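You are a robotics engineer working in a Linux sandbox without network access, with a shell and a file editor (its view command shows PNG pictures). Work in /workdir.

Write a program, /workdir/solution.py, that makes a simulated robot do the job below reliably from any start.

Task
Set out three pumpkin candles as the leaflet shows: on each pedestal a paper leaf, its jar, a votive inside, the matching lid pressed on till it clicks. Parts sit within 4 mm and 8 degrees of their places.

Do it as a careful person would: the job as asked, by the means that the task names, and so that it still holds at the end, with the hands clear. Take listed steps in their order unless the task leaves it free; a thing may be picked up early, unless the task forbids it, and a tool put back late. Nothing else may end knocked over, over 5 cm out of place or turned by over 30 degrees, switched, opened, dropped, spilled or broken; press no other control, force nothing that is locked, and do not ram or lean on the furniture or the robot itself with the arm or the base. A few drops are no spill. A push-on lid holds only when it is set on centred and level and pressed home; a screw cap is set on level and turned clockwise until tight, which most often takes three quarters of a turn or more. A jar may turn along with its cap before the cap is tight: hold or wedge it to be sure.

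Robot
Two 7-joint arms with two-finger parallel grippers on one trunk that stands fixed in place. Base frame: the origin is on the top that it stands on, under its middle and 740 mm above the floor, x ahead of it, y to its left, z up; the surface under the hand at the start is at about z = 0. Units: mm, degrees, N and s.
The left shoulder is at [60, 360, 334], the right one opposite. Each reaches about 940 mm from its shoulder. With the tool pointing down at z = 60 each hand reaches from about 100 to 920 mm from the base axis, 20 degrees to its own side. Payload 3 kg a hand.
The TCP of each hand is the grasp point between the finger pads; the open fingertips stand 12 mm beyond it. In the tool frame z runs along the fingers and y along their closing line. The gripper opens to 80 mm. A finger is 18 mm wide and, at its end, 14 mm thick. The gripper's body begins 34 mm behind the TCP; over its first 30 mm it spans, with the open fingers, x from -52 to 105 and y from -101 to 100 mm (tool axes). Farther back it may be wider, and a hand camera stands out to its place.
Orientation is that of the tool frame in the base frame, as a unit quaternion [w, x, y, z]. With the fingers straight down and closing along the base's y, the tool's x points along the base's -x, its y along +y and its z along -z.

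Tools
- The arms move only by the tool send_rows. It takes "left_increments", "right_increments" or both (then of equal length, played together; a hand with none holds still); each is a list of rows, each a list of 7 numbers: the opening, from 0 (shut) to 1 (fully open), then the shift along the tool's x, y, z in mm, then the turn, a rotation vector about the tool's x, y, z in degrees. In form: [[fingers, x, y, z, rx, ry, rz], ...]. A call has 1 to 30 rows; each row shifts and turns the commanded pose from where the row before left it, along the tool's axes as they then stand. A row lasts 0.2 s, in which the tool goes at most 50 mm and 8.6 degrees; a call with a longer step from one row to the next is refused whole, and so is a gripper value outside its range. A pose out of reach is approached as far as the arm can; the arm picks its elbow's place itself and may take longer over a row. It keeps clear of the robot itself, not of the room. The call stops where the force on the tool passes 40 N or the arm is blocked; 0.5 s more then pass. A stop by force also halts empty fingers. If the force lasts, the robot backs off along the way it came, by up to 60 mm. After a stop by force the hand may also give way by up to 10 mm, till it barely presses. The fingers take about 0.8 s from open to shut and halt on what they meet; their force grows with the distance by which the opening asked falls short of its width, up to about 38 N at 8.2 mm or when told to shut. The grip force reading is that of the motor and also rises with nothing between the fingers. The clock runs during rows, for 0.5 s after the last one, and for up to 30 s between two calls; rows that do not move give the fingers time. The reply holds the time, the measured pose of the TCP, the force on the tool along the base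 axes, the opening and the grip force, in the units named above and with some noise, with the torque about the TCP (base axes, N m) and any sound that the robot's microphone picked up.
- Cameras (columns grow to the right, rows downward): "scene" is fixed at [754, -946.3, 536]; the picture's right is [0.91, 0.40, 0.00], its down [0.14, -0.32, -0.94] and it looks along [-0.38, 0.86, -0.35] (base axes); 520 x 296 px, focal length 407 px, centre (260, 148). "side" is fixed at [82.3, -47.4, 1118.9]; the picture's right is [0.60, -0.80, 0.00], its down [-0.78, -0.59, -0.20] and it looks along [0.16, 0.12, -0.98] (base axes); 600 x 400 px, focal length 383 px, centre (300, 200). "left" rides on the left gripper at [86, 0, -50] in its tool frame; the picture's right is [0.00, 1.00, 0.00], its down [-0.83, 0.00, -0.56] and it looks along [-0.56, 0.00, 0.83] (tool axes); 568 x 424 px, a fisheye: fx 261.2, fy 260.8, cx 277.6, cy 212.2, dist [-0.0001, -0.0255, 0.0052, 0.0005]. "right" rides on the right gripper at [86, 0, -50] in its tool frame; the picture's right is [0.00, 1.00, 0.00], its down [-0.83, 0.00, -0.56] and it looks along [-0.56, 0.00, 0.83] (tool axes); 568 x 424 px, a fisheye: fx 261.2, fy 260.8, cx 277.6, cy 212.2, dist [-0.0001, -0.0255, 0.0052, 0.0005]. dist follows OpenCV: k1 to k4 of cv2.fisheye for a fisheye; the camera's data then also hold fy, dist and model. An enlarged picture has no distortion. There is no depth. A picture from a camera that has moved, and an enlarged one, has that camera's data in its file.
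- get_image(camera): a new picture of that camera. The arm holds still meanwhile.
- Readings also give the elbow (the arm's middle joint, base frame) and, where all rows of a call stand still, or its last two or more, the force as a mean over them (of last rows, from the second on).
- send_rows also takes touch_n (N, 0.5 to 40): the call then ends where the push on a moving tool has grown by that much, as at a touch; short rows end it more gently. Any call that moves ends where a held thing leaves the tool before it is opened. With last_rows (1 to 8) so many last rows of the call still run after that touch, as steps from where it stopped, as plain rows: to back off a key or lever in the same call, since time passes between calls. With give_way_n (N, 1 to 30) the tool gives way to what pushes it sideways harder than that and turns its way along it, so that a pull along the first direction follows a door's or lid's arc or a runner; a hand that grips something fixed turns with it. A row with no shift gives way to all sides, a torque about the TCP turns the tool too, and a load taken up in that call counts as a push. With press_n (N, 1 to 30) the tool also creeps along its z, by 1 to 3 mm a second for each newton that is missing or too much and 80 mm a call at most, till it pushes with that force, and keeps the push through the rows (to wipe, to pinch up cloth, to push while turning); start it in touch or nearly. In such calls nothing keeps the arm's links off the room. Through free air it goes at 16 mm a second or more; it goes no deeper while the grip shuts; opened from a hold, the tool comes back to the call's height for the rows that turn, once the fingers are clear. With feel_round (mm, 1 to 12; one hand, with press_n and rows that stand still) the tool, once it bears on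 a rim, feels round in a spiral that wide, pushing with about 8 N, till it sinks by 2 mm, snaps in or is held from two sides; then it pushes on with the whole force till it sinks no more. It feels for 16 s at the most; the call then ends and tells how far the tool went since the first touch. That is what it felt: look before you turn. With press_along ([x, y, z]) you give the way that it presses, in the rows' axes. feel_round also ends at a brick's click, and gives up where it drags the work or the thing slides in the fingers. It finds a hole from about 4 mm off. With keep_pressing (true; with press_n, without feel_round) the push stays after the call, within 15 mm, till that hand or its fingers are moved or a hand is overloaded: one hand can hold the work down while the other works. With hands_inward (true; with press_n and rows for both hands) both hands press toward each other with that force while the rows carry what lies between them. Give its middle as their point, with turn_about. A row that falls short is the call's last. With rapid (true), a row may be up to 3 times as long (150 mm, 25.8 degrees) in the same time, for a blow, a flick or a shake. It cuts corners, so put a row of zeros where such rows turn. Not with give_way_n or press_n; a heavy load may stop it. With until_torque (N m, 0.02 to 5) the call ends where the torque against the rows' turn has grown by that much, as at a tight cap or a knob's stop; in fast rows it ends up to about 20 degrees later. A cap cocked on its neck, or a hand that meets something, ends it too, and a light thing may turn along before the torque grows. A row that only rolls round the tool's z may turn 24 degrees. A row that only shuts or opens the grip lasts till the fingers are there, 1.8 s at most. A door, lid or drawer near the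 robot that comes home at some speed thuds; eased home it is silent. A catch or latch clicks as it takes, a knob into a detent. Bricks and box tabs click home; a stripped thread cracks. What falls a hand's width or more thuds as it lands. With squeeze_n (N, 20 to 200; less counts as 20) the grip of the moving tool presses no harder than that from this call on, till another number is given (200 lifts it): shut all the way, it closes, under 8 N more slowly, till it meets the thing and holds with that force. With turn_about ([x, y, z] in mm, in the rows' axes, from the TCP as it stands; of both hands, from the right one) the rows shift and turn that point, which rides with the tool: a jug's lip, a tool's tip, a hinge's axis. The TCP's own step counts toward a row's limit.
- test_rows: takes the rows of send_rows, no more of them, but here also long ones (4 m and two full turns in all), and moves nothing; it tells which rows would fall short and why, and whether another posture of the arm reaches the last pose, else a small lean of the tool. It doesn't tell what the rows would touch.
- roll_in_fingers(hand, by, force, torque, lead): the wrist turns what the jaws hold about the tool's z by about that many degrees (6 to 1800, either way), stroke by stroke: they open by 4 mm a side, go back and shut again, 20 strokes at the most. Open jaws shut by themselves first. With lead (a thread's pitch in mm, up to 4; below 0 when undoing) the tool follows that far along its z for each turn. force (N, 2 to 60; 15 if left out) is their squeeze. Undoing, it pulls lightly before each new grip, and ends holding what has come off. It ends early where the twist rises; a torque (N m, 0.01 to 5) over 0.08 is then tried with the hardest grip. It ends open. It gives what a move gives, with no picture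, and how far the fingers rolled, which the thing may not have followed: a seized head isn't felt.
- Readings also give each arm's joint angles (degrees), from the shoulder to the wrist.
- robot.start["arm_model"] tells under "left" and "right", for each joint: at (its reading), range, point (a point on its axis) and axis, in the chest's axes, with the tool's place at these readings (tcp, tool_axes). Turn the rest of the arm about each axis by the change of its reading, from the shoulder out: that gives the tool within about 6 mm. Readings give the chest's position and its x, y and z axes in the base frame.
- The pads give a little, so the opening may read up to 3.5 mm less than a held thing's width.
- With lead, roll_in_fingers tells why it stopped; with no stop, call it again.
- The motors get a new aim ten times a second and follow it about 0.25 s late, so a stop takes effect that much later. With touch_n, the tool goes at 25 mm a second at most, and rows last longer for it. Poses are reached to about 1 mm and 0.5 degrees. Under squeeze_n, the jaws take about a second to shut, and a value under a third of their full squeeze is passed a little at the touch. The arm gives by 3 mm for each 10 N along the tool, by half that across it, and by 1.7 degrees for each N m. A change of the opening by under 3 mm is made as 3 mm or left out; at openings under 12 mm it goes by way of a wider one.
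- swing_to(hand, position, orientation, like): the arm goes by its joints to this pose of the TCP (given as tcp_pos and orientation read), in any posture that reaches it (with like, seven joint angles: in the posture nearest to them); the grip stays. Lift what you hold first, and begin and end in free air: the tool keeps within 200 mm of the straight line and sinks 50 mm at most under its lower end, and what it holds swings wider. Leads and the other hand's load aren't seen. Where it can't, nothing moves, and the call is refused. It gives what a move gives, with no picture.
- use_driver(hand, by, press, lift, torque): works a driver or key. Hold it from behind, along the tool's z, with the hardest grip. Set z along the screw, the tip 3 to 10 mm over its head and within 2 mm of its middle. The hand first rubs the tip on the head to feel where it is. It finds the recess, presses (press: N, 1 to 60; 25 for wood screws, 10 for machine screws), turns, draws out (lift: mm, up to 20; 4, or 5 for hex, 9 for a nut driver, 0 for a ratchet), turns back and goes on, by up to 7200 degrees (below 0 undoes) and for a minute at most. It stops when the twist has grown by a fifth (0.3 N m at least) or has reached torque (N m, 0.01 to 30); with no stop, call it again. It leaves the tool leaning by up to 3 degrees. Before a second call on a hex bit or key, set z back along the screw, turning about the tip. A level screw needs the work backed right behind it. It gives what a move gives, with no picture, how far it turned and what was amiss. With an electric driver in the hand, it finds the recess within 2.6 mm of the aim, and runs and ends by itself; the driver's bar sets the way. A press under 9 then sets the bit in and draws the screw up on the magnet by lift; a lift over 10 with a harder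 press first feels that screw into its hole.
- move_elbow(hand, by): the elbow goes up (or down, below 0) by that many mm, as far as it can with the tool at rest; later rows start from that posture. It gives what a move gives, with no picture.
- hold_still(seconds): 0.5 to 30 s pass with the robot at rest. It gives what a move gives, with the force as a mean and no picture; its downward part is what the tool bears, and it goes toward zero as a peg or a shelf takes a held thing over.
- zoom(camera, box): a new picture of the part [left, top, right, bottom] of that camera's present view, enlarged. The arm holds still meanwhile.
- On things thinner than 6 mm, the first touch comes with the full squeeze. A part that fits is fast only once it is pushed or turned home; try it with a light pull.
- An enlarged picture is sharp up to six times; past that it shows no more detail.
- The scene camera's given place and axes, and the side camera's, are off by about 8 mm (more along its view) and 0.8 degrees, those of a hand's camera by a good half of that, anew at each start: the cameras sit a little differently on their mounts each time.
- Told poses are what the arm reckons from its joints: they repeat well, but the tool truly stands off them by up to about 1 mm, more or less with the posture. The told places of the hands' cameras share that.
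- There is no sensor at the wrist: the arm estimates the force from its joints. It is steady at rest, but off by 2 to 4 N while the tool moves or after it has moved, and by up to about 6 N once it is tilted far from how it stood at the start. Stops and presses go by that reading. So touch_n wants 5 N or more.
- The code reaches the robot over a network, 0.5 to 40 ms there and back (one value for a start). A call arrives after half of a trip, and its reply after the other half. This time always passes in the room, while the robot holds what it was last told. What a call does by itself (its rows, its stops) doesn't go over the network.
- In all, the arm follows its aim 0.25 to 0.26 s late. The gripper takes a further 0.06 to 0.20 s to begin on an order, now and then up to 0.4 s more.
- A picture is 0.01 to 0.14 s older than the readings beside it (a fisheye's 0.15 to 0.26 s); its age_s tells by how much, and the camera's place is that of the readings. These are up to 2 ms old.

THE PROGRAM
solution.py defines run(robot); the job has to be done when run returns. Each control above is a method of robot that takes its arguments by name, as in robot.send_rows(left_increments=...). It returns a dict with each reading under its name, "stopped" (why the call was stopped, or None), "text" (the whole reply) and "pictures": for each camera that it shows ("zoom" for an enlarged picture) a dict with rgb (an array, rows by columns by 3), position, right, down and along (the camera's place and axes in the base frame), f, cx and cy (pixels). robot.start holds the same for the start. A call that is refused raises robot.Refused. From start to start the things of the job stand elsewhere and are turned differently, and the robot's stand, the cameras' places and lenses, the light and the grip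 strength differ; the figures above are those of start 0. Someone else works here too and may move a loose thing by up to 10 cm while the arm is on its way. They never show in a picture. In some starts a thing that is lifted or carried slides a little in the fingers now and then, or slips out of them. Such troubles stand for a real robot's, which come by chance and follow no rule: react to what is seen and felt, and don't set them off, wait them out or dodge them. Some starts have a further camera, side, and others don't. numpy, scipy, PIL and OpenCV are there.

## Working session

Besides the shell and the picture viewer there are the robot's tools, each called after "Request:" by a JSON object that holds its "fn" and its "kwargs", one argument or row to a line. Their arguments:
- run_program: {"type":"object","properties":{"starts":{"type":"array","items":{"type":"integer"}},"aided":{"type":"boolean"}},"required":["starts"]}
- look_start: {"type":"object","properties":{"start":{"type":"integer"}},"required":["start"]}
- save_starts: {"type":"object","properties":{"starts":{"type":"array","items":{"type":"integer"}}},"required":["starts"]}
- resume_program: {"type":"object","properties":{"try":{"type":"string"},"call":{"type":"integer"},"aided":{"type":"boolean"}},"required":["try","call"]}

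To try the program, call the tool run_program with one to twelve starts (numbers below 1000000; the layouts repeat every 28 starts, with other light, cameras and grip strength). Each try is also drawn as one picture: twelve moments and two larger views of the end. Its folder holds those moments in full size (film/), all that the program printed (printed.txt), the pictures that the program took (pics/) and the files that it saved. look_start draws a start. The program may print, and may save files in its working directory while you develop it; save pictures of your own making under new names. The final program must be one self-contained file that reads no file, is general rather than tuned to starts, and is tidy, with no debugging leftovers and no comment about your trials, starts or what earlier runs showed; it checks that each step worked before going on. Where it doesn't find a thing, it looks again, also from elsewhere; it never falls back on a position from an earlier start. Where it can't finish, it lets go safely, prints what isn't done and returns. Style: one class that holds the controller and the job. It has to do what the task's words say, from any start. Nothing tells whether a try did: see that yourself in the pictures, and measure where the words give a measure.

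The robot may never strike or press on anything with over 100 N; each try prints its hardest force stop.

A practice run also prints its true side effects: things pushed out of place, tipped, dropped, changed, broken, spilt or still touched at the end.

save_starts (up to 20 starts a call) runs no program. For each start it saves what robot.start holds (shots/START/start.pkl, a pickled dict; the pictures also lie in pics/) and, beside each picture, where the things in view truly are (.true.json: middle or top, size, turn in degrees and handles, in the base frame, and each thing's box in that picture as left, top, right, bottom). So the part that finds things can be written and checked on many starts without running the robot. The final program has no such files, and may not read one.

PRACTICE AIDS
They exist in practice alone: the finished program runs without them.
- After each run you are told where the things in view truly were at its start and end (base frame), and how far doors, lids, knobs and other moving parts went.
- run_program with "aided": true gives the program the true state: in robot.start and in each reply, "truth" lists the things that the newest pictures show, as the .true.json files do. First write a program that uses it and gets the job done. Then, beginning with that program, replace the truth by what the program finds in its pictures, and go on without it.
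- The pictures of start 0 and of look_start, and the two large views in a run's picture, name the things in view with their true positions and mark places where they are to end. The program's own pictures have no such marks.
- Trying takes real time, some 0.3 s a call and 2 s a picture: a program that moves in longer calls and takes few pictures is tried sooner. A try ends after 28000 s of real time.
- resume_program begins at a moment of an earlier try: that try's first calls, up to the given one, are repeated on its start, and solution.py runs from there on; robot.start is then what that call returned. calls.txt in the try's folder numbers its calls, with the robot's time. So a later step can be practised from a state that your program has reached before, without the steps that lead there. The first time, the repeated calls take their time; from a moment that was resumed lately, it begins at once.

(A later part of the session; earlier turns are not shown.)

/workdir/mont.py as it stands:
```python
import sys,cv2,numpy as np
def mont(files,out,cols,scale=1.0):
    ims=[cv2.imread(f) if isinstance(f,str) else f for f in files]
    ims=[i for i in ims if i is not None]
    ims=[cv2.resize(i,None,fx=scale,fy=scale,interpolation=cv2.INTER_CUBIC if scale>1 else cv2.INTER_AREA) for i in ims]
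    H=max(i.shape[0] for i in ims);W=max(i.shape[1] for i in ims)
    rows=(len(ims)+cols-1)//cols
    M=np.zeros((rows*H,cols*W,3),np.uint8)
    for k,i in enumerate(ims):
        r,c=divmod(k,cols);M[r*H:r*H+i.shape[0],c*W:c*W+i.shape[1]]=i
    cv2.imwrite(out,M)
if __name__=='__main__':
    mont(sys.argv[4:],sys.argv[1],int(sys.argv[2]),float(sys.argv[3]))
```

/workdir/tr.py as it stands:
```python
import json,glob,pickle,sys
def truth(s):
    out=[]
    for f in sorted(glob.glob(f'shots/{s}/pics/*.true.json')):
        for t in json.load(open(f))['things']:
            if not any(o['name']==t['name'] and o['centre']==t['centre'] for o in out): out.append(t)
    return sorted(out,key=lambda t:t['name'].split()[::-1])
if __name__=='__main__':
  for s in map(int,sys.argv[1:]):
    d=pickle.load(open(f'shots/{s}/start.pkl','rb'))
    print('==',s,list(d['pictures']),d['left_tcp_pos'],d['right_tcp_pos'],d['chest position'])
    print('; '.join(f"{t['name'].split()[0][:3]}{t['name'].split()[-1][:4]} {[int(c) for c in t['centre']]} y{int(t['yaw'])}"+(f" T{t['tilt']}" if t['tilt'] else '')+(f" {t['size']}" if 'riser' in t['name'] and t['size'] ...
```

```bash
cd /workdir; python3 tr.py $(seq 14 29) 32
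```

```text
== 14 ['scene', 'right', 'left', 'side'] [647.8, 130.6, 304.1] [456.3, -268.3, 326.5] [-0.2, -0.0, 334.2]
votcand [400, -216, 19] y36; votcand [176, -202, 19] y56; votcand [236, 114, 19] y104; blujar [472, 0, 24] y-134; orajar [233, -78, 24] y-60; whijar [135, 10, 24] y164; greleaf [416, 426, 30] y-102; redleaf [584, 434, 27] y-135 T11; oraleaf [195, 260, 14] y-119; canleaf [667, 53, 133] y-94; blulid [390, -334, 25] y-97; oralid [389, -142, 25] y104; whilid [77, -97, 25] y178; grerise [347, 95, 38] y-91
== 15 ['scene', 'right', 'left', 'side'] [534.4, 406.9, 286.3] [534.6, -52.1, 348.5] [-0.0, 0.0, 333.9]
votcand [63, 82, 19] y-162; votcand [397, 288, 19] y93; votcand [378, -217, 19] y158; blujar [160, -185, 24] y-102; orajar [412, 405, 24] y116; whijar [48, 206, 24] y-96; greleaf [232, 595, 30] y106; redleaf [383, 609, 30] y-168; oraleaf [70, 527, 26] y148 T16; canleaf [617, 234, 133] y-85; blulid [442, -80, 25] y-76; oralid [369, 16, 25] y167; whilid [445, 158, 25] y-7; learest [234, 579, 8] y-86; grerise [241, 177, 38] y85
== 16 ['scene', 'right', 'left', 'side'] [659.6, 117.6, 341.9] [460.7, -330.7, 304.4] [0.3, -0.0, 334.2]
votcand [382, -379, 19] y108; votcand [233, 28, 19] y129; votcand [467, 151, 19] y-107; blujar [172, -147, 24] y155; orajar [129, 16, 24] y-67; whijar [209, 133, 24] y77; greleaf [405, 401, 30] y-91; redleaf [577, 459, 24] y-86 T10; oraleaf [196, 275, 14] y-105; canleaf [649, 118, 133] y-98; blulid [541, -339, 25] y-13; oralid [562, -257, 25] y18; whilid [444, -151, 25] y-90; grerise [344, 60, 38] y-90
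== 17 ['scene', 'right', 'left', 'side'] [532.4, 255.1, 327.2] [537.4, -175.9, 345.7] [-0.1, 0.1, 334.1]
votcand [396, -195, 19] y-147; votcand [473, 104, 19] y122; votcand [502, -38, 19] y169; blujar [96, 197, 24] y-157; orajar [203, 276, 24] y73; whijar [496, 217, 24] y-126; greleaf [349, 592, 30] y-96; redleaf [559, 636, 21] y13 T9; oraleaf [235, 698, 22] y93 T7; canleaf [666, 219, 133] y-88; blulid [395, -105, 25] y12; oralid [210, -130, 25] y-103; whilid [192, 25, 25] y6; grerise [351, 273, 38] y-90
== 18 ['scene', 'right', 'left', 'side'] [487.2, 186.8, 316.5] [528.9, -205.9, 264.5] [-0.1, 0.2, 333.9]
votcand [423, -126, 19] y163; votcand [195, 78, 19] y-78; votcand [267, -116, 19] y67; blujar [189, 210, 24] y71; orajar [461, 285, 24] y7; whijar [149, -17, 24] y-5; greleaf [326, 511, 30] y-103; redleaf [487, 577, 26] y162 T11; canleaf [678, 215, 133] y-89; blulid [447, 48, 25] y139; oralid [403, -245, 25] y120; whilid [183, -143, 25] y-177; grerise [319, 168, 38] y-87
== 19 ['scene', 'right', 'left', 'side'] [472.8, 299.3, 302.9] [556.8, -57.0, 331.4] [0.1, -0.0, 334.2]
votcand [416, -189, 19] y-120; votcand [415, -53, 19] y84; votcand [79, 50, 19] y-99; blujar [364, 301, 24] y113; orajar [63, 208, 24] y177; whijar [132, -129, 24] y64; greleaf [319, 584, 26] y96 T11; redleaf [517, 612, 24] y145 T12; oraleaf [106, 518, 22] y-9 T9; canleaf [556, 217, 133] y-89; blulid [179, -234, 25] y137; oralid [360, 77, 25] y40; whilid [333, -86, 25] y55; learest [329, 539, 8] y-80; grerise [217, 241, 38] y-87
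== 20 ['scene', 'right', 'left', 'side'] [540.0, 419.8, 273.3] [694.3, -360.2, 272.9] [0.1, -0.0, 334.1]
votcand [184, 54, 19] y-81; votcand [489, 184, 19] y41; votcand [474, -127, 19] y-124; blujar [462, 9, 24] y76; orajar [190, 324, 24] y-87; whijar [140, 179, 24] y21; greleaf [476, 342, 14] y-81; redleaf [543, 497, 30] y10; oraleaf [311, 596, 14] y-180; canleaf [664, 92, 133] y-88; blulid [381, -87, 25] y-174; oralid [146, -118, 25] y30; whilid [415, -208, 25] y-33; learest [427, 478, 8] y-92; grerise [341, 187, 38] y-90
== 21 ['scene', 'right', 'left', 'side'] [592.3, 80.6, 256.6] [490.0, -275.7, 290.4] [0.0, 0.1, 334.0]
votcand [286, -212, 19] y-12; votcand [240, -145, 19] y34; votcand [402, -151, 19] y171; blujar [501, 96, 24] y-152; orajar [492, 272, 24] y155; whijar [183, 256, 24] y-107; greleaf [368, 557, 14] y110; redleaf [587, 498, 27] y-166 T13; oraleaf [253, 494, 23] y-80 T9; canleaf [682, 84, 133] y-89; blulid [496, -79, 25] y-160; oralid [408, -276, 25] y-98; whilid [538, -245, 25] y-153; grerise [353, 177, 38] y-86
== 22 ['scene', 'right', 'left', 'side'] [642.3, 197.2, 262.1] [583.5, -377.1, 321.6] [0.1, -0.0, 333.9]
votcand [471, 62, 19] y88; votcand [366, -377, 19] y144; votcand [196, -146, 19] y9; blujar [110, 94, 24] y72; orajar [109, 221, 24] y-130; whijar [211, 14, 24] y-26; greleaf [362, 418, 30] y-95; redleaf [548, 463, 23] y-176 T11; oraleaf [183, 479, 25] y65 T15; canleaf [664, 107, 133] y-86; blulid [429, -286, 25] y-142; oralid [509, -53, 25] y-5; whilid [461, -185, 25] y108; learest [366, 422, 8] y-97; grerise [347, 56, 38] y-89
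== 23 ['scene', 'right', 'left', 'side'] [551.5, -96.5, 335.9] [573.0, -359.9, 240.5] [0.2, 0.1, 334.0]
votcand [503, -386, 19] y60; votcand [434, -114, 19] y-27; votcand [474, -186, 19] y136; blujar [149, -152, 24] y43; orajar [124, 13, 24] y154; whijar [462, -33, 24] y-98; greleaf [247, 306, 24] y79 T9; redleaf [488, 239, 28] y-102 T17; oraleaf [80, 192, 14] y-77; canleaf [656, -113, 133] y-94; blulid [622, -475, 25] y-2; oralid [401, -494, 25] y-176; whilid [378, -578, 25] y88; grerise [295, -217, 38] y95
== 24 ['scene', 'right', 'left', 'side'] [586.1, 304.2, 300.9] [492.6, -199.5, 317.1] [-0.1, -0.0, 334.0]
votcand [141, -62, 19] y157; votcand [446, -195, 19] y-5; votcand [133, 28, 19] y-66; blujar [438, 180, 24] y126; orajar [484, 371, 24] y-157; whijar [173, 258, 24] y-65; greleaf [310, 510, 30] y-102; redleaf [518, 559, 20] y91 T8; oraleaf [157, 621, 23] y40 T10; canleaf [651, 162, 133] y-95; blulid [445, 61, 25] y83; oralid [458, -47, 25] y-116; whilid [672, -109, 25] y167; grerise [321, 168, 38] y-92
== 25 ['scene', 'right', 'left', 'side'] [579.6, 186.9, 335.4] [480.3, -287.3, 273.9] [0.2, 0.1, 334.1]
votcand [538, -96, 19] y90; votcand [479, 9, 19] y-129; votcand [367, -326, 19] y86; blujar [485, 211, 24] y45; orajar [501, 338, 24] y-86; whijar [187, 308, 24] y-128; greleaf [410, 527, 30] y-90; redleaf [563, 531, 30] y-174; oraleaf [213, 459, 14] y-81; canleaf [666, 166, 133] y-87; blulid [324, -60, 25] y14; oralid [231, -95, 25] y-170; whilid [211, 203, 25] y-179; grerise [353, 203, 38] y-87
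== 26 ['scene', 'right', 'left', 'side'] [489.1, 341.1, 269.7] [529.8, -60.5, 359.1] [-0.0, 0.1, 334.0]
votcand [182, 7, 19] y157; votcand [443, 117, 19] y-1; votcand [459, 182, 19] y-129; blujar [455, 278, 24] y4; orajar [88, 93, 24] y126; whijar [145, -134, 24] y98; greleaf [495, 603, 14] y-40; redleaf [656, 507, 25] y72 T12; oraleaf [300, 538, 30] y0; canleaf [674, 152, 133] y-93; blulid [556, -120, 25] y80; oralid [396, -113, 25] y-174; whilid [485, -227, 25] y3; learest [461, 504, 8] y-95; grerise [313, 177, 38] y-93
== 27 ['scene', 'right', 'left', 'side'] [646.2, 183.9, 265.0] [525.8, -208.2, 358.2] [0.0, -0.0, 334.0]
votcand [223, 51, 19] y10; votcand [308, -232, 19] y34; votcand [452, -306, 19] y8; blujar [107, -69, 24] y48; orajar [161, 166, 24] y118; whijar [218, -183, 24] y154; greleaf [387, 526, 30] y-90; redleaf [575, 508, 27] y-168 T12; oraleaf [169, 477, 14] y13; canleaf [612, 164, 133] y-90; blulid [337, -130, 25] y-177; oralid [392, -25, 25] y-95; whilid [605, -119, 25] y-133; grerise [358, 218, 38] y-86
== 28 ['scene', 'right', 'left', 'side'] [453.9, 276.5, 355.4] [626.5, -230.3, 325.0] [-0.0, -0.1, 334.0]
votcand [123, 124, 19] y7; votcand [156, -117, 19] y-82; votcand [296, -121, 19] y30; blujar [526, -145, 24] y133; orajar [430, 440, 24] y61; whijar [160, 246, 24] y56; greleaf [210, 399, 14] y-90; redleaf [457, 587, 25] y130 T14; oraleaf [88, 584, 23] y135 T9; canleaf [660, 176, 133] y-94; blulid [628, -141, 25] y16; oralid [473, -10, 25] y5; whilid [491, 211, 25] y132; grerise [307, 115, 38] y-82
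== 29 ['scene', 'right', 'left', 'side'] [626.3, 116.7, 257.4] [470.8, -220.7, 331.1] [-0.1, 0.0, 334.0]
votcand [380, -149, 19] y-17; votcand [334, -244, 19] y-124; votcand [163, -28, 19] y150; blujar [148, 222, 24] y-103; orajar [485, 193, 24] y49; whijar [192, 102, 24] y104; greleaf [441, 550, 14] y156; redleaf [662, 466, 25] y-126 T10; oraleaf [227, 406, 14] y-8; canleaf [674, 136, 133] y-93; blulid [463, -2, 25] y159; oralid [499, -95, 25] y86; whilid [652, -217, 25] y86; grerise [345, 130, 38] y-90
== 32 ['scene', 'right', 'left', 'side'] [551.4, 98.8, 279.7] [545.6, -374.9, 280.8] [-0.0, 0.1, 333.9]
votcand [332, -124, 19] y-72; votcand [144, -40, 19] y28; votcand [241, -271, 19] y112; blujar [172, 196, 24] y-48; orajar [202, 88, 24] y112; whijar [194, 316, 29] y-70 T86; greleaf [350, 482, 26] y-105 T11; redleaf [521, 489, 23] y-81 T9; oraleaf [113, 518, 24] y-63 T14; canleaf [641, 156, 133] y-101; blulid [454, 37, 25] y-39; oralid [586, -223, 25] y161; whilid [409, -205, 25] y-34; grerise [335, 156, 38] y-88
```

Request:
{"fn": "look_start", "kwargs": {
  "start": 7
}}

```text
time_s: 0.0
left_tcp_pos: [525.2, -28.2, 337.8]
left_orientation: [0.0, 0.0, 1.0, 0.0]
left_contact_force: [0.0, 0.0, 0.0]
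left_ft_torque: [0.0, 0.0, 0.0]
left_gripper_width: 80.1
left_grasp_force: 0.1
left_joint angles: [35.2, 9.7, 4.9, 105.2, -0.9, 65.1, 40.5]
left_elbow: [166.0, 277.0, 631.9]
right_tcp_pos: [367.0, -531.4, 346.9]
right_orientation: [0.001, -0.001, 1.0, 0.001]
right_contact_force: [0.0, 0.0, 0.0]
right_ft_torque: [0.0, 0.0, 0.0]
right_gripper_width: 80.1
right_grasp_force: 0.1
right_joint angles: [-30.0, -36.2, 0.7, 150.7, 0.6, 65.6, -29.8]
right_elbow: [-44.0, -299.1, 638.0]
chest position: [-0.0, 0.0, 334.1]
chest axes: [[1.0, 0.0, 0.0], [0.0, 1.0, 0.0], [0.0, 0.0, 1.0]]
pictures: runs/003_start7/pics/000_scene.png, runs/003_start7/pics/000_right.png, runs/003_start7/pics/000_left.png, runs/003_start7/pics/000_side.png
```

View /workdir/runs/003_start7/pics/000_side.png

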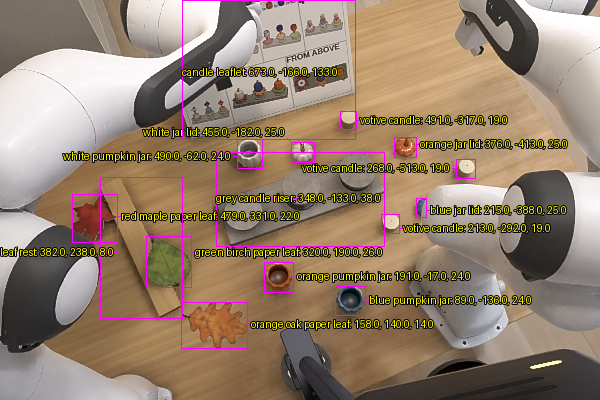

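```bash
cd /workdir; python3 mont.py v/a.png 3 1 shots/{9,10,11,12,13,14,15,16,17}/pics/000_side.png;python3 mont.py v/b.png 3 1 shots/{18,19,20,21,22,23,24,25,26}/pics/000_side.png; grep -h -o '{"name": "[^"]*rest"[^}]*}' shots/*/pics/*.true.json | head -5; cat shots/*/pics/*.true.json | grep -o '"name": "[^"]*", "centre": [^]]*], "size": [^]]*]' | sed 's/"centre": [^]]*],//' | sort | uniq -c; cat shots/*/pics/*.true.json | grep -o '"[a-z_]*":' | sort | uniq -c
```

```text
{"name": "leaf rest", "centre": [460.0, 394.0, 8.0], "size": [50.0, 340.0, 16.0], "yaw": -97.0, "tilt": 0, "foot_top_z": [0.0, 16.0], "box": [275, -75, 406, 178]}
{"name": "leaf rest", "centre": [460.0, 394.0, 8.0], "size": [50.0, 340.0, 16.0], "yaw": -97.0, "tilt": 0, "foot_top_z": [0.0, 16.0], "box": [480, 45, 565, 201]}
{"name": "leaf rest", "centre": [460.0, 394.0, 8.0], "size": [50.0, 340.0, 16.0], "yaw": -97.0, "tilt": 0, "foot_top_z": [0.0, 16.0], "box": [294, 140, 376, 158]}
{"name": "leaf rest", "centre": [460.0, 394.0, 8.0], "size": [50.0, 340.0, 16.0], "yaw": -97.0, "tilt": 0, "foot_top_z": [0.0, 16.0], "box": [168, 61, 242, 166]}
{"name": "leaf rest", "centre": [423.0, 505.0, 8.0], "size": [50.0, 340.0, 16.0], "yaw": -102.0, "tilt": 0, "foot_top_z": [0.0, 16.0], "box": [340, -70, 512, 126]}
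    124 "name": "blue jar lid",  "size": [53.0, 53.0, 50.0]
    124 "name": "blue pumpkin jar",  "size": [59.0, 59.0, 48.0]
    124 "name": "candle leaflet",  "size": [420.0, 193.0, 265.0]
    124 "name": "green birch paper leaf",  "size": [134.0, 96.0, 28.0]
    124 "name": "grey candle riser",  "size": [370.0, 110.0, 75.0]
     40 "name": "leaf rest",  "size": [50.0, 340.0, 16.0]
    124 "name": "orange jar lid",  "size": [53.0, 53.0, 50.0]
    120 "name": "orange oak paper leaf",  "size": [138.0, 96.0, 28.0]
    124 "name": "orange pumpkin jar",  "size": [59.0, 59.0, 48.0]
    124 "name": "red maple paper leaf",  "size": [122.0, 109.0, 28.0]
    372 "name": "votive candle",  "size": [37.0, 37.0, 38.0]
    124 "name": "white jar lid",  "size": [53.0, 53.0, 50.0]
    124 "name": "white pumpkin jar",  "size": [59.0, 59.0, 48.0]
   1442 "box":
   1772 "centre":
   1772 "foot_top_z":
   1772 "name":
   1772 "size":
    124 "things":
   1772 "tilt":
    124 "time_s":
   1772 "yaw":
```

View /workdir/v/a.png

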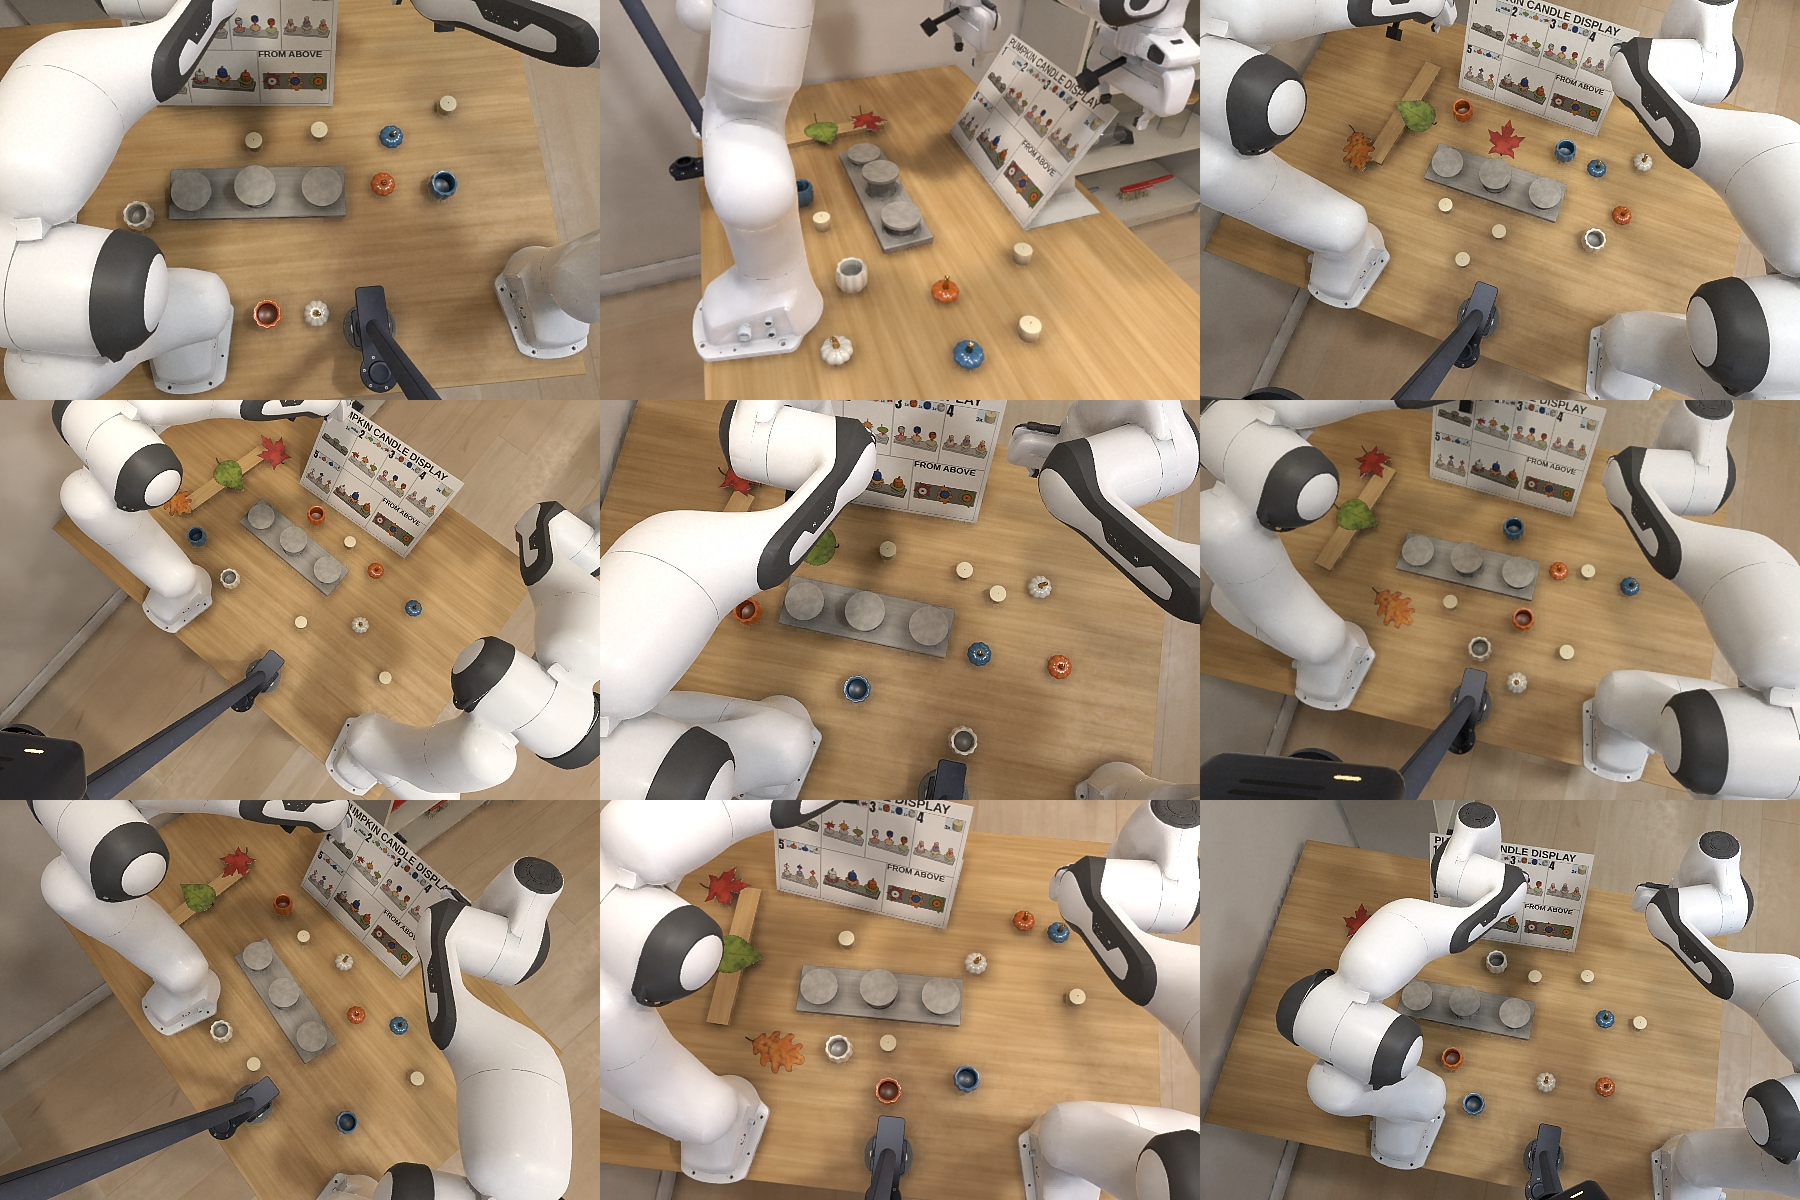

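View /workdir/v/b.png

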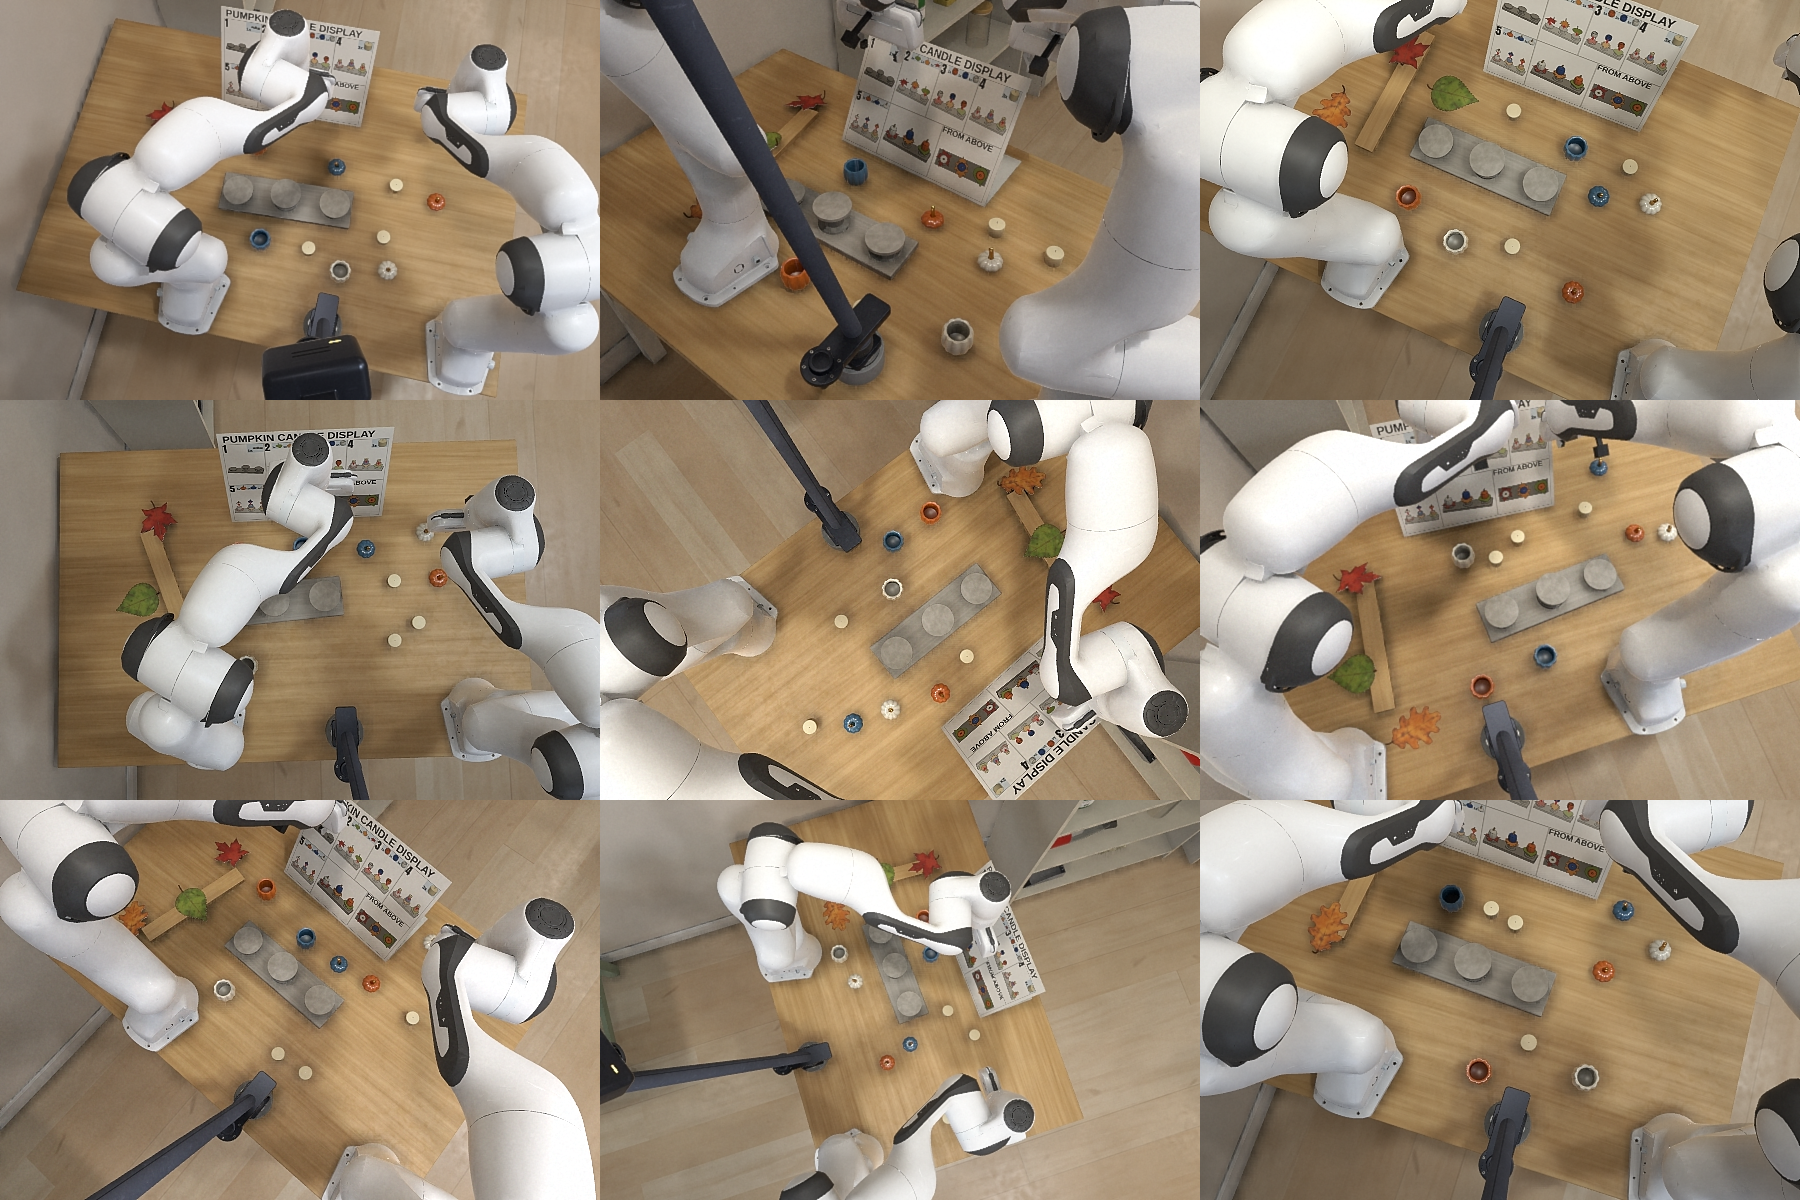

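```bash
cd /workdir; cat > base.py <<'E'
import numpy as np, cv2, pickle, time
from scipy.spatial.transform import Rotation as Rot
DOWN=np.diag([-1.,1,-1])
def Rz(a): return Rot.from_euler('z',a,degrees=True).as_matrix()
def Ry(a): return Rot.from_euler('y',a,degrees=True).as_matrix()
def Rx(a): return Rot.from_euler('x',a,degrees=True).as_matrix()
def q2R(q): return Rot.from_quat([q[1],q[2],q[3],q[0]]).as_matrix()
def R2q(R):
    q=Rot.from_matrix(R).as_quat(); return [q[3],q[0],q[1],q[2]]
class B:
    def __init__(s,robot):
        s.r=robot; s.last=robot.start; s.g={'left':1.,'right':1.}; s.n=0
    def pose(s,h): return np.array(s.last[h+'_tcp_pos']),q2R(s.last[h+'_orientation'])
    def rows(s,h,p,R,g=None,step=40,dstep=7):
        p0,R0=s.pose(h); p=np.array(p,float)
        if g is not None: s.g[h]=g
        rv=Rot.from_matrix(R0.T@R).as_rotvec(degrees=True)
        n=max(1,int(np.ceil(max(np.linalg.norm(p-p0)/step,np.linalg.norm(rv)/dstep))))
        out=[];Rc=R0
        for i in range(n):
            out.append([s.g[h],*(Rc.T@(p-p0)/n),*(rv/n)])
            Rc=Rc@Rot.from_rotvec(rv/n,degrees=True).as_matrix()
        return [[float(x) for x in r] for r in out]
    def send(s,h,rows,**k):
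        for i in range(0,len(rows),30):
            s.last=s.r.send_rows(**{h+'_increments':rows[i:i+30]},**k)
            if s.last['stopped']: print('STOP',s.last['stopped']);break
        return s.last
    def go(s,h,p,R,g=None,step=40,dstep=7,**k):
        r=s.send(h,s.rows(h,p,R,g,step,dstep),**k)
        pp,RR=s.pose(h)
        print(h,'go',np.round(p,1),'err',np.round(pp-p,1),round(np.degrees(Rot.from_matrix(R.T@RR).magnitude()),2),'q',r[h+'_joint angles'],'F',r[h+'_contact_force'],'t',r['time_s'],list(r.get('pictures',{})))
        return r
    def grip(s,h,g,**k):
        s.g[h]=g
        r=s.send(h,[[g,0,0,0,0,0,0]],**k); print('grip',r[h+'_gripper_width'],r[h+'_grasp_force'],r[h+'_contact_force'],r['time_s']); return r
    def save(s,name,r):
        pickle.dump(r,open(f'{name}.pkl','wb'))
    def pic(s,cam,name):
        r=s.r.get_image(camera=cam); s.save(name,r); return r
    def zoom(s,cam,box,name):
        r=s.r.zoom(camera=cam,box=[float(b) for b in box]); s.save(name,r); return r
def project(c,P):
    P=np.asarray(P,float)-c['position']
    x,y,z=P@c['right'],P@c['down'],P@c['along']
    if c.get('model')=='fisheye':
        r=np.hypot(x,y);t=np.arctan2(r,z);k=c['dist']
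        td=t*(1+k[0]*t**2+k[1]*t**4+k[2]*t**6+k[3]*t**8)/np.maximum(r,1e-9)
        return np.stack([c['cx']+c['f']*x*td,c['cy']+c['fy']*y*td],-1)
    return np.stack([c['cx']+c['f']*x/z,c['cy']+c.get('fy',c['f'])*y/z],-1)
E
cat > solution.py <<'E'
import sys; sys.path.insert(0,'/workdir')
from base import *
def run(robot):
    import os; print(os.getcwd(), [m for m in dir(robot) if m[0]!='_'])
    b=B(robot)
    T={t['name']:t for t in robot.start['truth']}
    r=b.go('left',[450,176,300],DOWN); print(r['text'])
    r=b.go('left',[450,176,250],Ry(-20)@DOWN)
    r=b.pic('left','leaflet'); c=r['pictures']['left']; print(r['text'])
    r=b.zoom('left',[100,30,450,330],'lz0'); print(r['text']); print({k:(v if k!='rgb' else v.shape) for k,v in r['pictures']['zoom'].items()})
    for i,x in enumerate([130,230,330]):
        for j,y in enumerate([60,150]):
            r=b.zoom('left',[x,y,x+120,y+100],f'lz{i}{j}')
    print({k:(v if k!='rgb' else v.shape) for k,v in r['pictures']['zoom'].items()})
    r=b.go('left',[350,120,250],DOWN)
    b.pic('left','riser')
    for n in ['green birch paper leaf','red maple paper leaf','orange pumpkin jar','white jar lid']:
        p=np.array(T[n]['centre'])
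        b.go('left',[max(p[0],330),p[1],150],DOWN)
        r=b.pic('left',n.split()[0]+n.split()[-1]); u=project(r['pictures']['left'],p)
        w=90 if 'leaf' in n else 50
        b.zoom('left',[u[0]-w,max(0,u[1]-w),u[0]+w,u[1]+w],n.split()[0]+n.split()[-1]+'z')
E
```

```text
(no output)
```

Request:
{"fn": "run_program", "kwargs": {
  "starts": [0],
  "aided": true
}}

```text
start 0: the program ran to its end; ended at 12 s after 24 calls; force stops 0; side effects: none; picture: runs/004_start0/film.png
truly, at the start (base frame, mm): grey candle riser middle [307.0, 115.0, 38.0], turned -82.0 degrees; red maple paper leaf middle [457.0, 587.0, 25.0], turned 130.0 degrees; white pumpkin jar middle [160.0, 246.0, 24.0], turned 56.0 degrees; votive candle middle [123.0, 124.0, 19.0], turned 7.0 degrees; orange oak paper leaf middle [89.0, 584.0, 23.0], turned 135.0 degrees; blue pumpkin jar middle [526.0, -145.0, 24.0], turned 133.0 degrees; votive candle middle [156.0, -117.0, 19.0], turned -82.0 degrees; green birch paper leaf middle [210.0, 399.0, 14.0], turned -90.0 degrees; orange pumpkin jar middle [431.0, 440.0, 24.0], turned 61.0 degrees; votive candle middle [296.0, -121.0, 19.0], turned 30.0 degrees; white jar lid middle [491.0, 211.0, 25.0], turned 132.0 degrees; blue jar lid middle [628.0, -141.0, 25.0], turned 16.0 degrees; orange jar lid middle [473.0, -10.0, 25.0], turned 5.0 degrees; candle leaflet middle [660.0, 176.0, 133.0], turned -94.0 degrees
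truly, at the end (base frame, mm): grey candle riser middle [307.0, 115.0, 38.0], turned -82.0 degrees; red maple paper leaf middle [457.0, 587.0, 25.0], turned 130.0 degrees; white pumpkin jar middle [160.0, 246.0, 24.0], turned 56.0 degrees; votive candle middle [123.0, 124.0, 19.0], turned 7.0 degrees; orange oak paper leaf middle [89.0, 584.0, 23.0], turned 135.0 degrees; blue pumpkin jar middle [526.0, -145.0, 24.0], turned 133.0 degrees; votive candle middle [156.0, -117.0, 19.0], turned -82.0 degrees; green birch paper leaf middle [210.0, 399.0, 14.0], turned -90.0 degrees; orange pumpkin jar middle [431.0, 440.0, 24.0], turned 61.0 degrees; votive candle middle [296.0, -121.0, 19.0], turned 30.0 degrees; white jar lid middle [491.0, 211.0, 25.0], turned 132.0 degrees; blue jar lid middle [628.0, -141.0, 25.0], turned 16.0 degrees; orange jar lid middle [473.0, -10.0, 25.0], turned 5.0 degrees; candle leaflet middle [660.0, 176.0, 133.0], turned -94.0 degrees; leaf rest middle [279.0, 527.0, 8.0], turned -88.0 degrees
/workdir/runs/004_start0 ['Refused', 'start']
left go [450 176 300] err [ 0.1  0.  -0.1] 0.26 q [11.9, -18.4, 13.0, 143.0, 4.8, 55.0, 21.5] F [0.1, 0.8, -0.7] t 1.7 []
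time_s: 1.7
left_tcp_pos: [450.1, 176.0, 299.9]
left_orientation: [0.002, 0.0, 1.0, 0.001]
left_contact_force: [0.1, 0.8, -0.7]
left_ft_torque: [-0.19, 0.07, -0.03]
left_gripper_width: 80.0
left_grasp_force: 0.0
left_joint angles: [11.9, -18.4, 13.0, 143.0, 4.8, 55.0, 21.5]
left_elbow: [32.9, 346.9, 658.9]
right_tcp_pos: [542.8, -158.3, 319.5]
right_orientation: [0.0, 0.001, 1.0, 0.0]
right_contact_force: [-0.3, 0.1, 0.2]
right_ft_torque: [0.0, 0.01, 0.03]
right_gripper_width: 80.0
right_grasp_force: 0.1
right_joint angles: [17.0, -3.4, 5.7, 124.5, 0.4, 58.9, 22.5]
right_elbow: [118.1, -334.0, 654.1]
left joints allow a turn about the tool's z of: [240.0, -130.0]
chest position: [0.0, -0.0, 334.1]
chest axes: [[1.0, 0.0, 0.0], [0.0, 1.0, 0.0], [0.0, 0.0, 1.0]]
left go [450 176 250] err [-0.5 -0.1  0.4] 0.6 q [7.8, -20.5, 20.0, 158.8, -5.1, 23.2, 32.2] F [-1.3, 1.3, 0.4] t 2.9 []
taken
1.04 times; it has an f, cx and cy of its own
{'position': array([352.4, 175.7, 269.2]), 'right': array([-8.0e-04,  1.0e+00, -1.3e-03]), 'down': array([0.592 , 0.0016, 0.806 ]), 'along': array([ 8.06e-01, -1.00e-04, -5.92e-01]), 'f': 271.2, 'cx': 290.6, 'cy': 352.1, 'age_s': 0.221, 'rgb': (568, 568, 3)}
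{'position': array([352.4, 175.8, 269.1]), 'right': array([-6.0e-04,  1.0e+00, -1.4e-03]), 'down': array([0.592 , 0.0016, 0.8059]), 'along': array([ 8.059e-01, -3.000e-04, -5.920e-01]), 'f': 950.0, 'cx': -193.2, 'cy': 339.2, 'age_s': 0.195, 'rgb': (568, 568, 3)}
left go [350 120 250] err [ 0.   0.7 -0.6] 0.58 q [21.0, -24.9, 19.5, 156.3, 10.4, 47.4, 31.8] F [0.5, -0.7, -0.4] t 4.1 []
left go [330. 399. 150.] err [ 0.6 -0.2 -0.5] 0.5 q [-55.1, -46.3, 65.5, 173.6, 60.1, 49.4, -47.6] F [0.4, 0.2, 0.2] t 6.7 []
left go [457. 587. 150.] err [-0.3  0.9  1. ] 0.16 q [-127.6, -22.4, 101.3, 143.5, 37.2, 38.0, -56.2] F [-3.6, 0.0, 0.2] t 8.6 []
left go [431. 440. 150.] err [-0.4 -1.  -1.3] 0.43 q [-83.5, -27.9, 79.8, 156.9, 47.2, 38.5, -44.9] F [-0.1, 1.7, 0.4] t 9.9 []
left go [491. 211. 150.] err [-0.4  1.7  1.9] 0.4 q [-74.5, -34.8, 97.0, 142.3, 52.1, 46.1, -17.7] F [0.0, 1.6, 0.0] t 12.4 []
```

```bash
cd /workdir; ls -R runs/004_start0; cat runs/004_start0/calls.txt
```

```text
runs/004_start0:
calls.txt
film
film.png
greenleaf.pkl
greenleafz.pkl
leaflet.pkl
lz0.pkl
lz00.pkl
lz01.pkl
lz10.pkl
lz11.pkl
lz20.pkl
lz21.pkl
orangejar.pkl
orangejarz.pkl
pics
printed.txt
redleaf.pkl
redleafz.pkl
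riser.pkl
solution.py
whitelid.pkl
whitelidz.pkl

runs/004_start0/film:
00_0s.png
01_0s.png
02_7s.png
03_7s.png
04_7s.png
05_7s.png
06_12s.png
07_12s.png
08_12s.png
09_12s.png
10_12s.png
11_12s.png

runs/004_start0/pics:
000_left.json
000_left.png
000_right.json
000_right.png
000_scene.json
000_scene.png
000_side.json
000_side.png
003_left.json
003_left.png
004_zoom.json
004_zoom.png
005_zoom.json
005_zoom.png
006_zoom.json
006_zoom.png
007_zoom.json
007_zoom.png
008_zoom.json
008_zoom.png
009_zoom.json
009_zoom.png
010_zoom.json
010_zoom.png
012_left.json
012_left.png
015_left.json
015_left.png
016_zoom.json
016_zoom.png
018_left.json
018_left.png
019_zoom.json
019_zoom.png
021_left.json
021_left.png
022_zoom.json
022_zoom.png
025_left.json
025_left.png
026_zoom.json
026_zoom.png
1 1.7 s send_rows
2 2.9 s send_rows
3 2.9 s get_image
4 2.9 s zoom
5 2.9 s zoom
6 2.9 s zoom
7 3.0 s zoom
8 3.0 s zoom
9 3.0 s zoom
10 3.0 s zoom
11 4.1 s send_rows
12 4.2 s get_image
13 6.7 s send_rows
14 6.7 s get_image
15 6.7 s zoom
16 8.6 s send_rows
17 8.6 s get_image
18 8.6 s zoom
19 9.9 s send_rows
20 9.9 s get_image
21 9.9 s zoom
22 12.4 s send_rows
23 12.4 s get_image
24 12.4 s zoom
```

View /workdir/runs/004_start0/film.png

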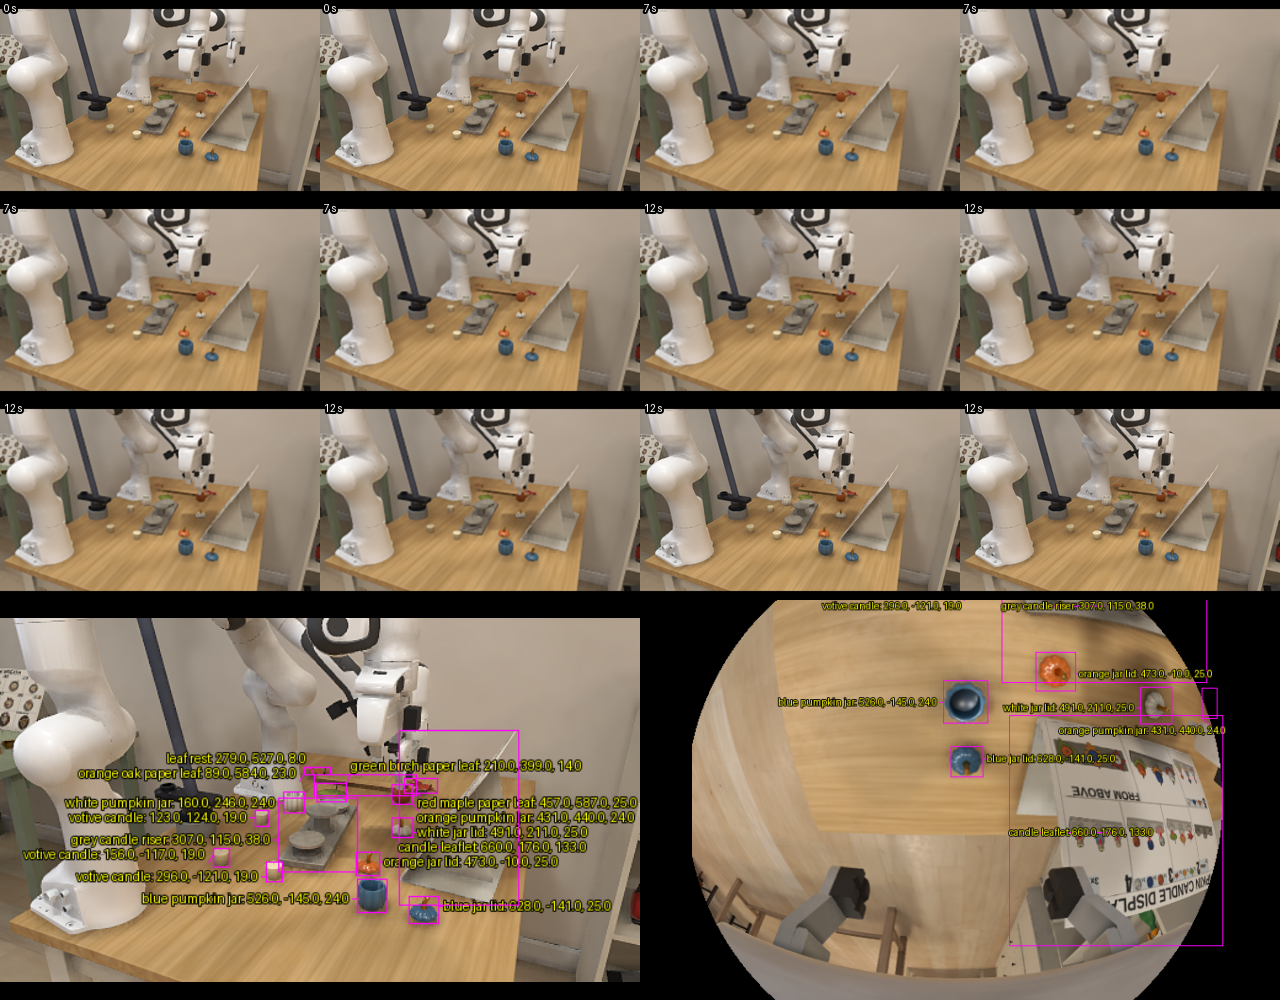

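```bash
cd /workdir; P=runs/004_start0/pics; python3 -c "
import cv2
from mont import mont
P='$P'
mont([cv2.imread(f'{P}/{n:03d}_zoom.png')[::-1,::-1].copy() for n in (10,8,6,9,7,5)],'v/a.png',3)
mont([f'{P}/{n:03d}_zoom.png' for n in (4,16,19,22,26)]+[P+'/012_left.png'],'v/b.png',3)
"
```

```text
(no output)
```

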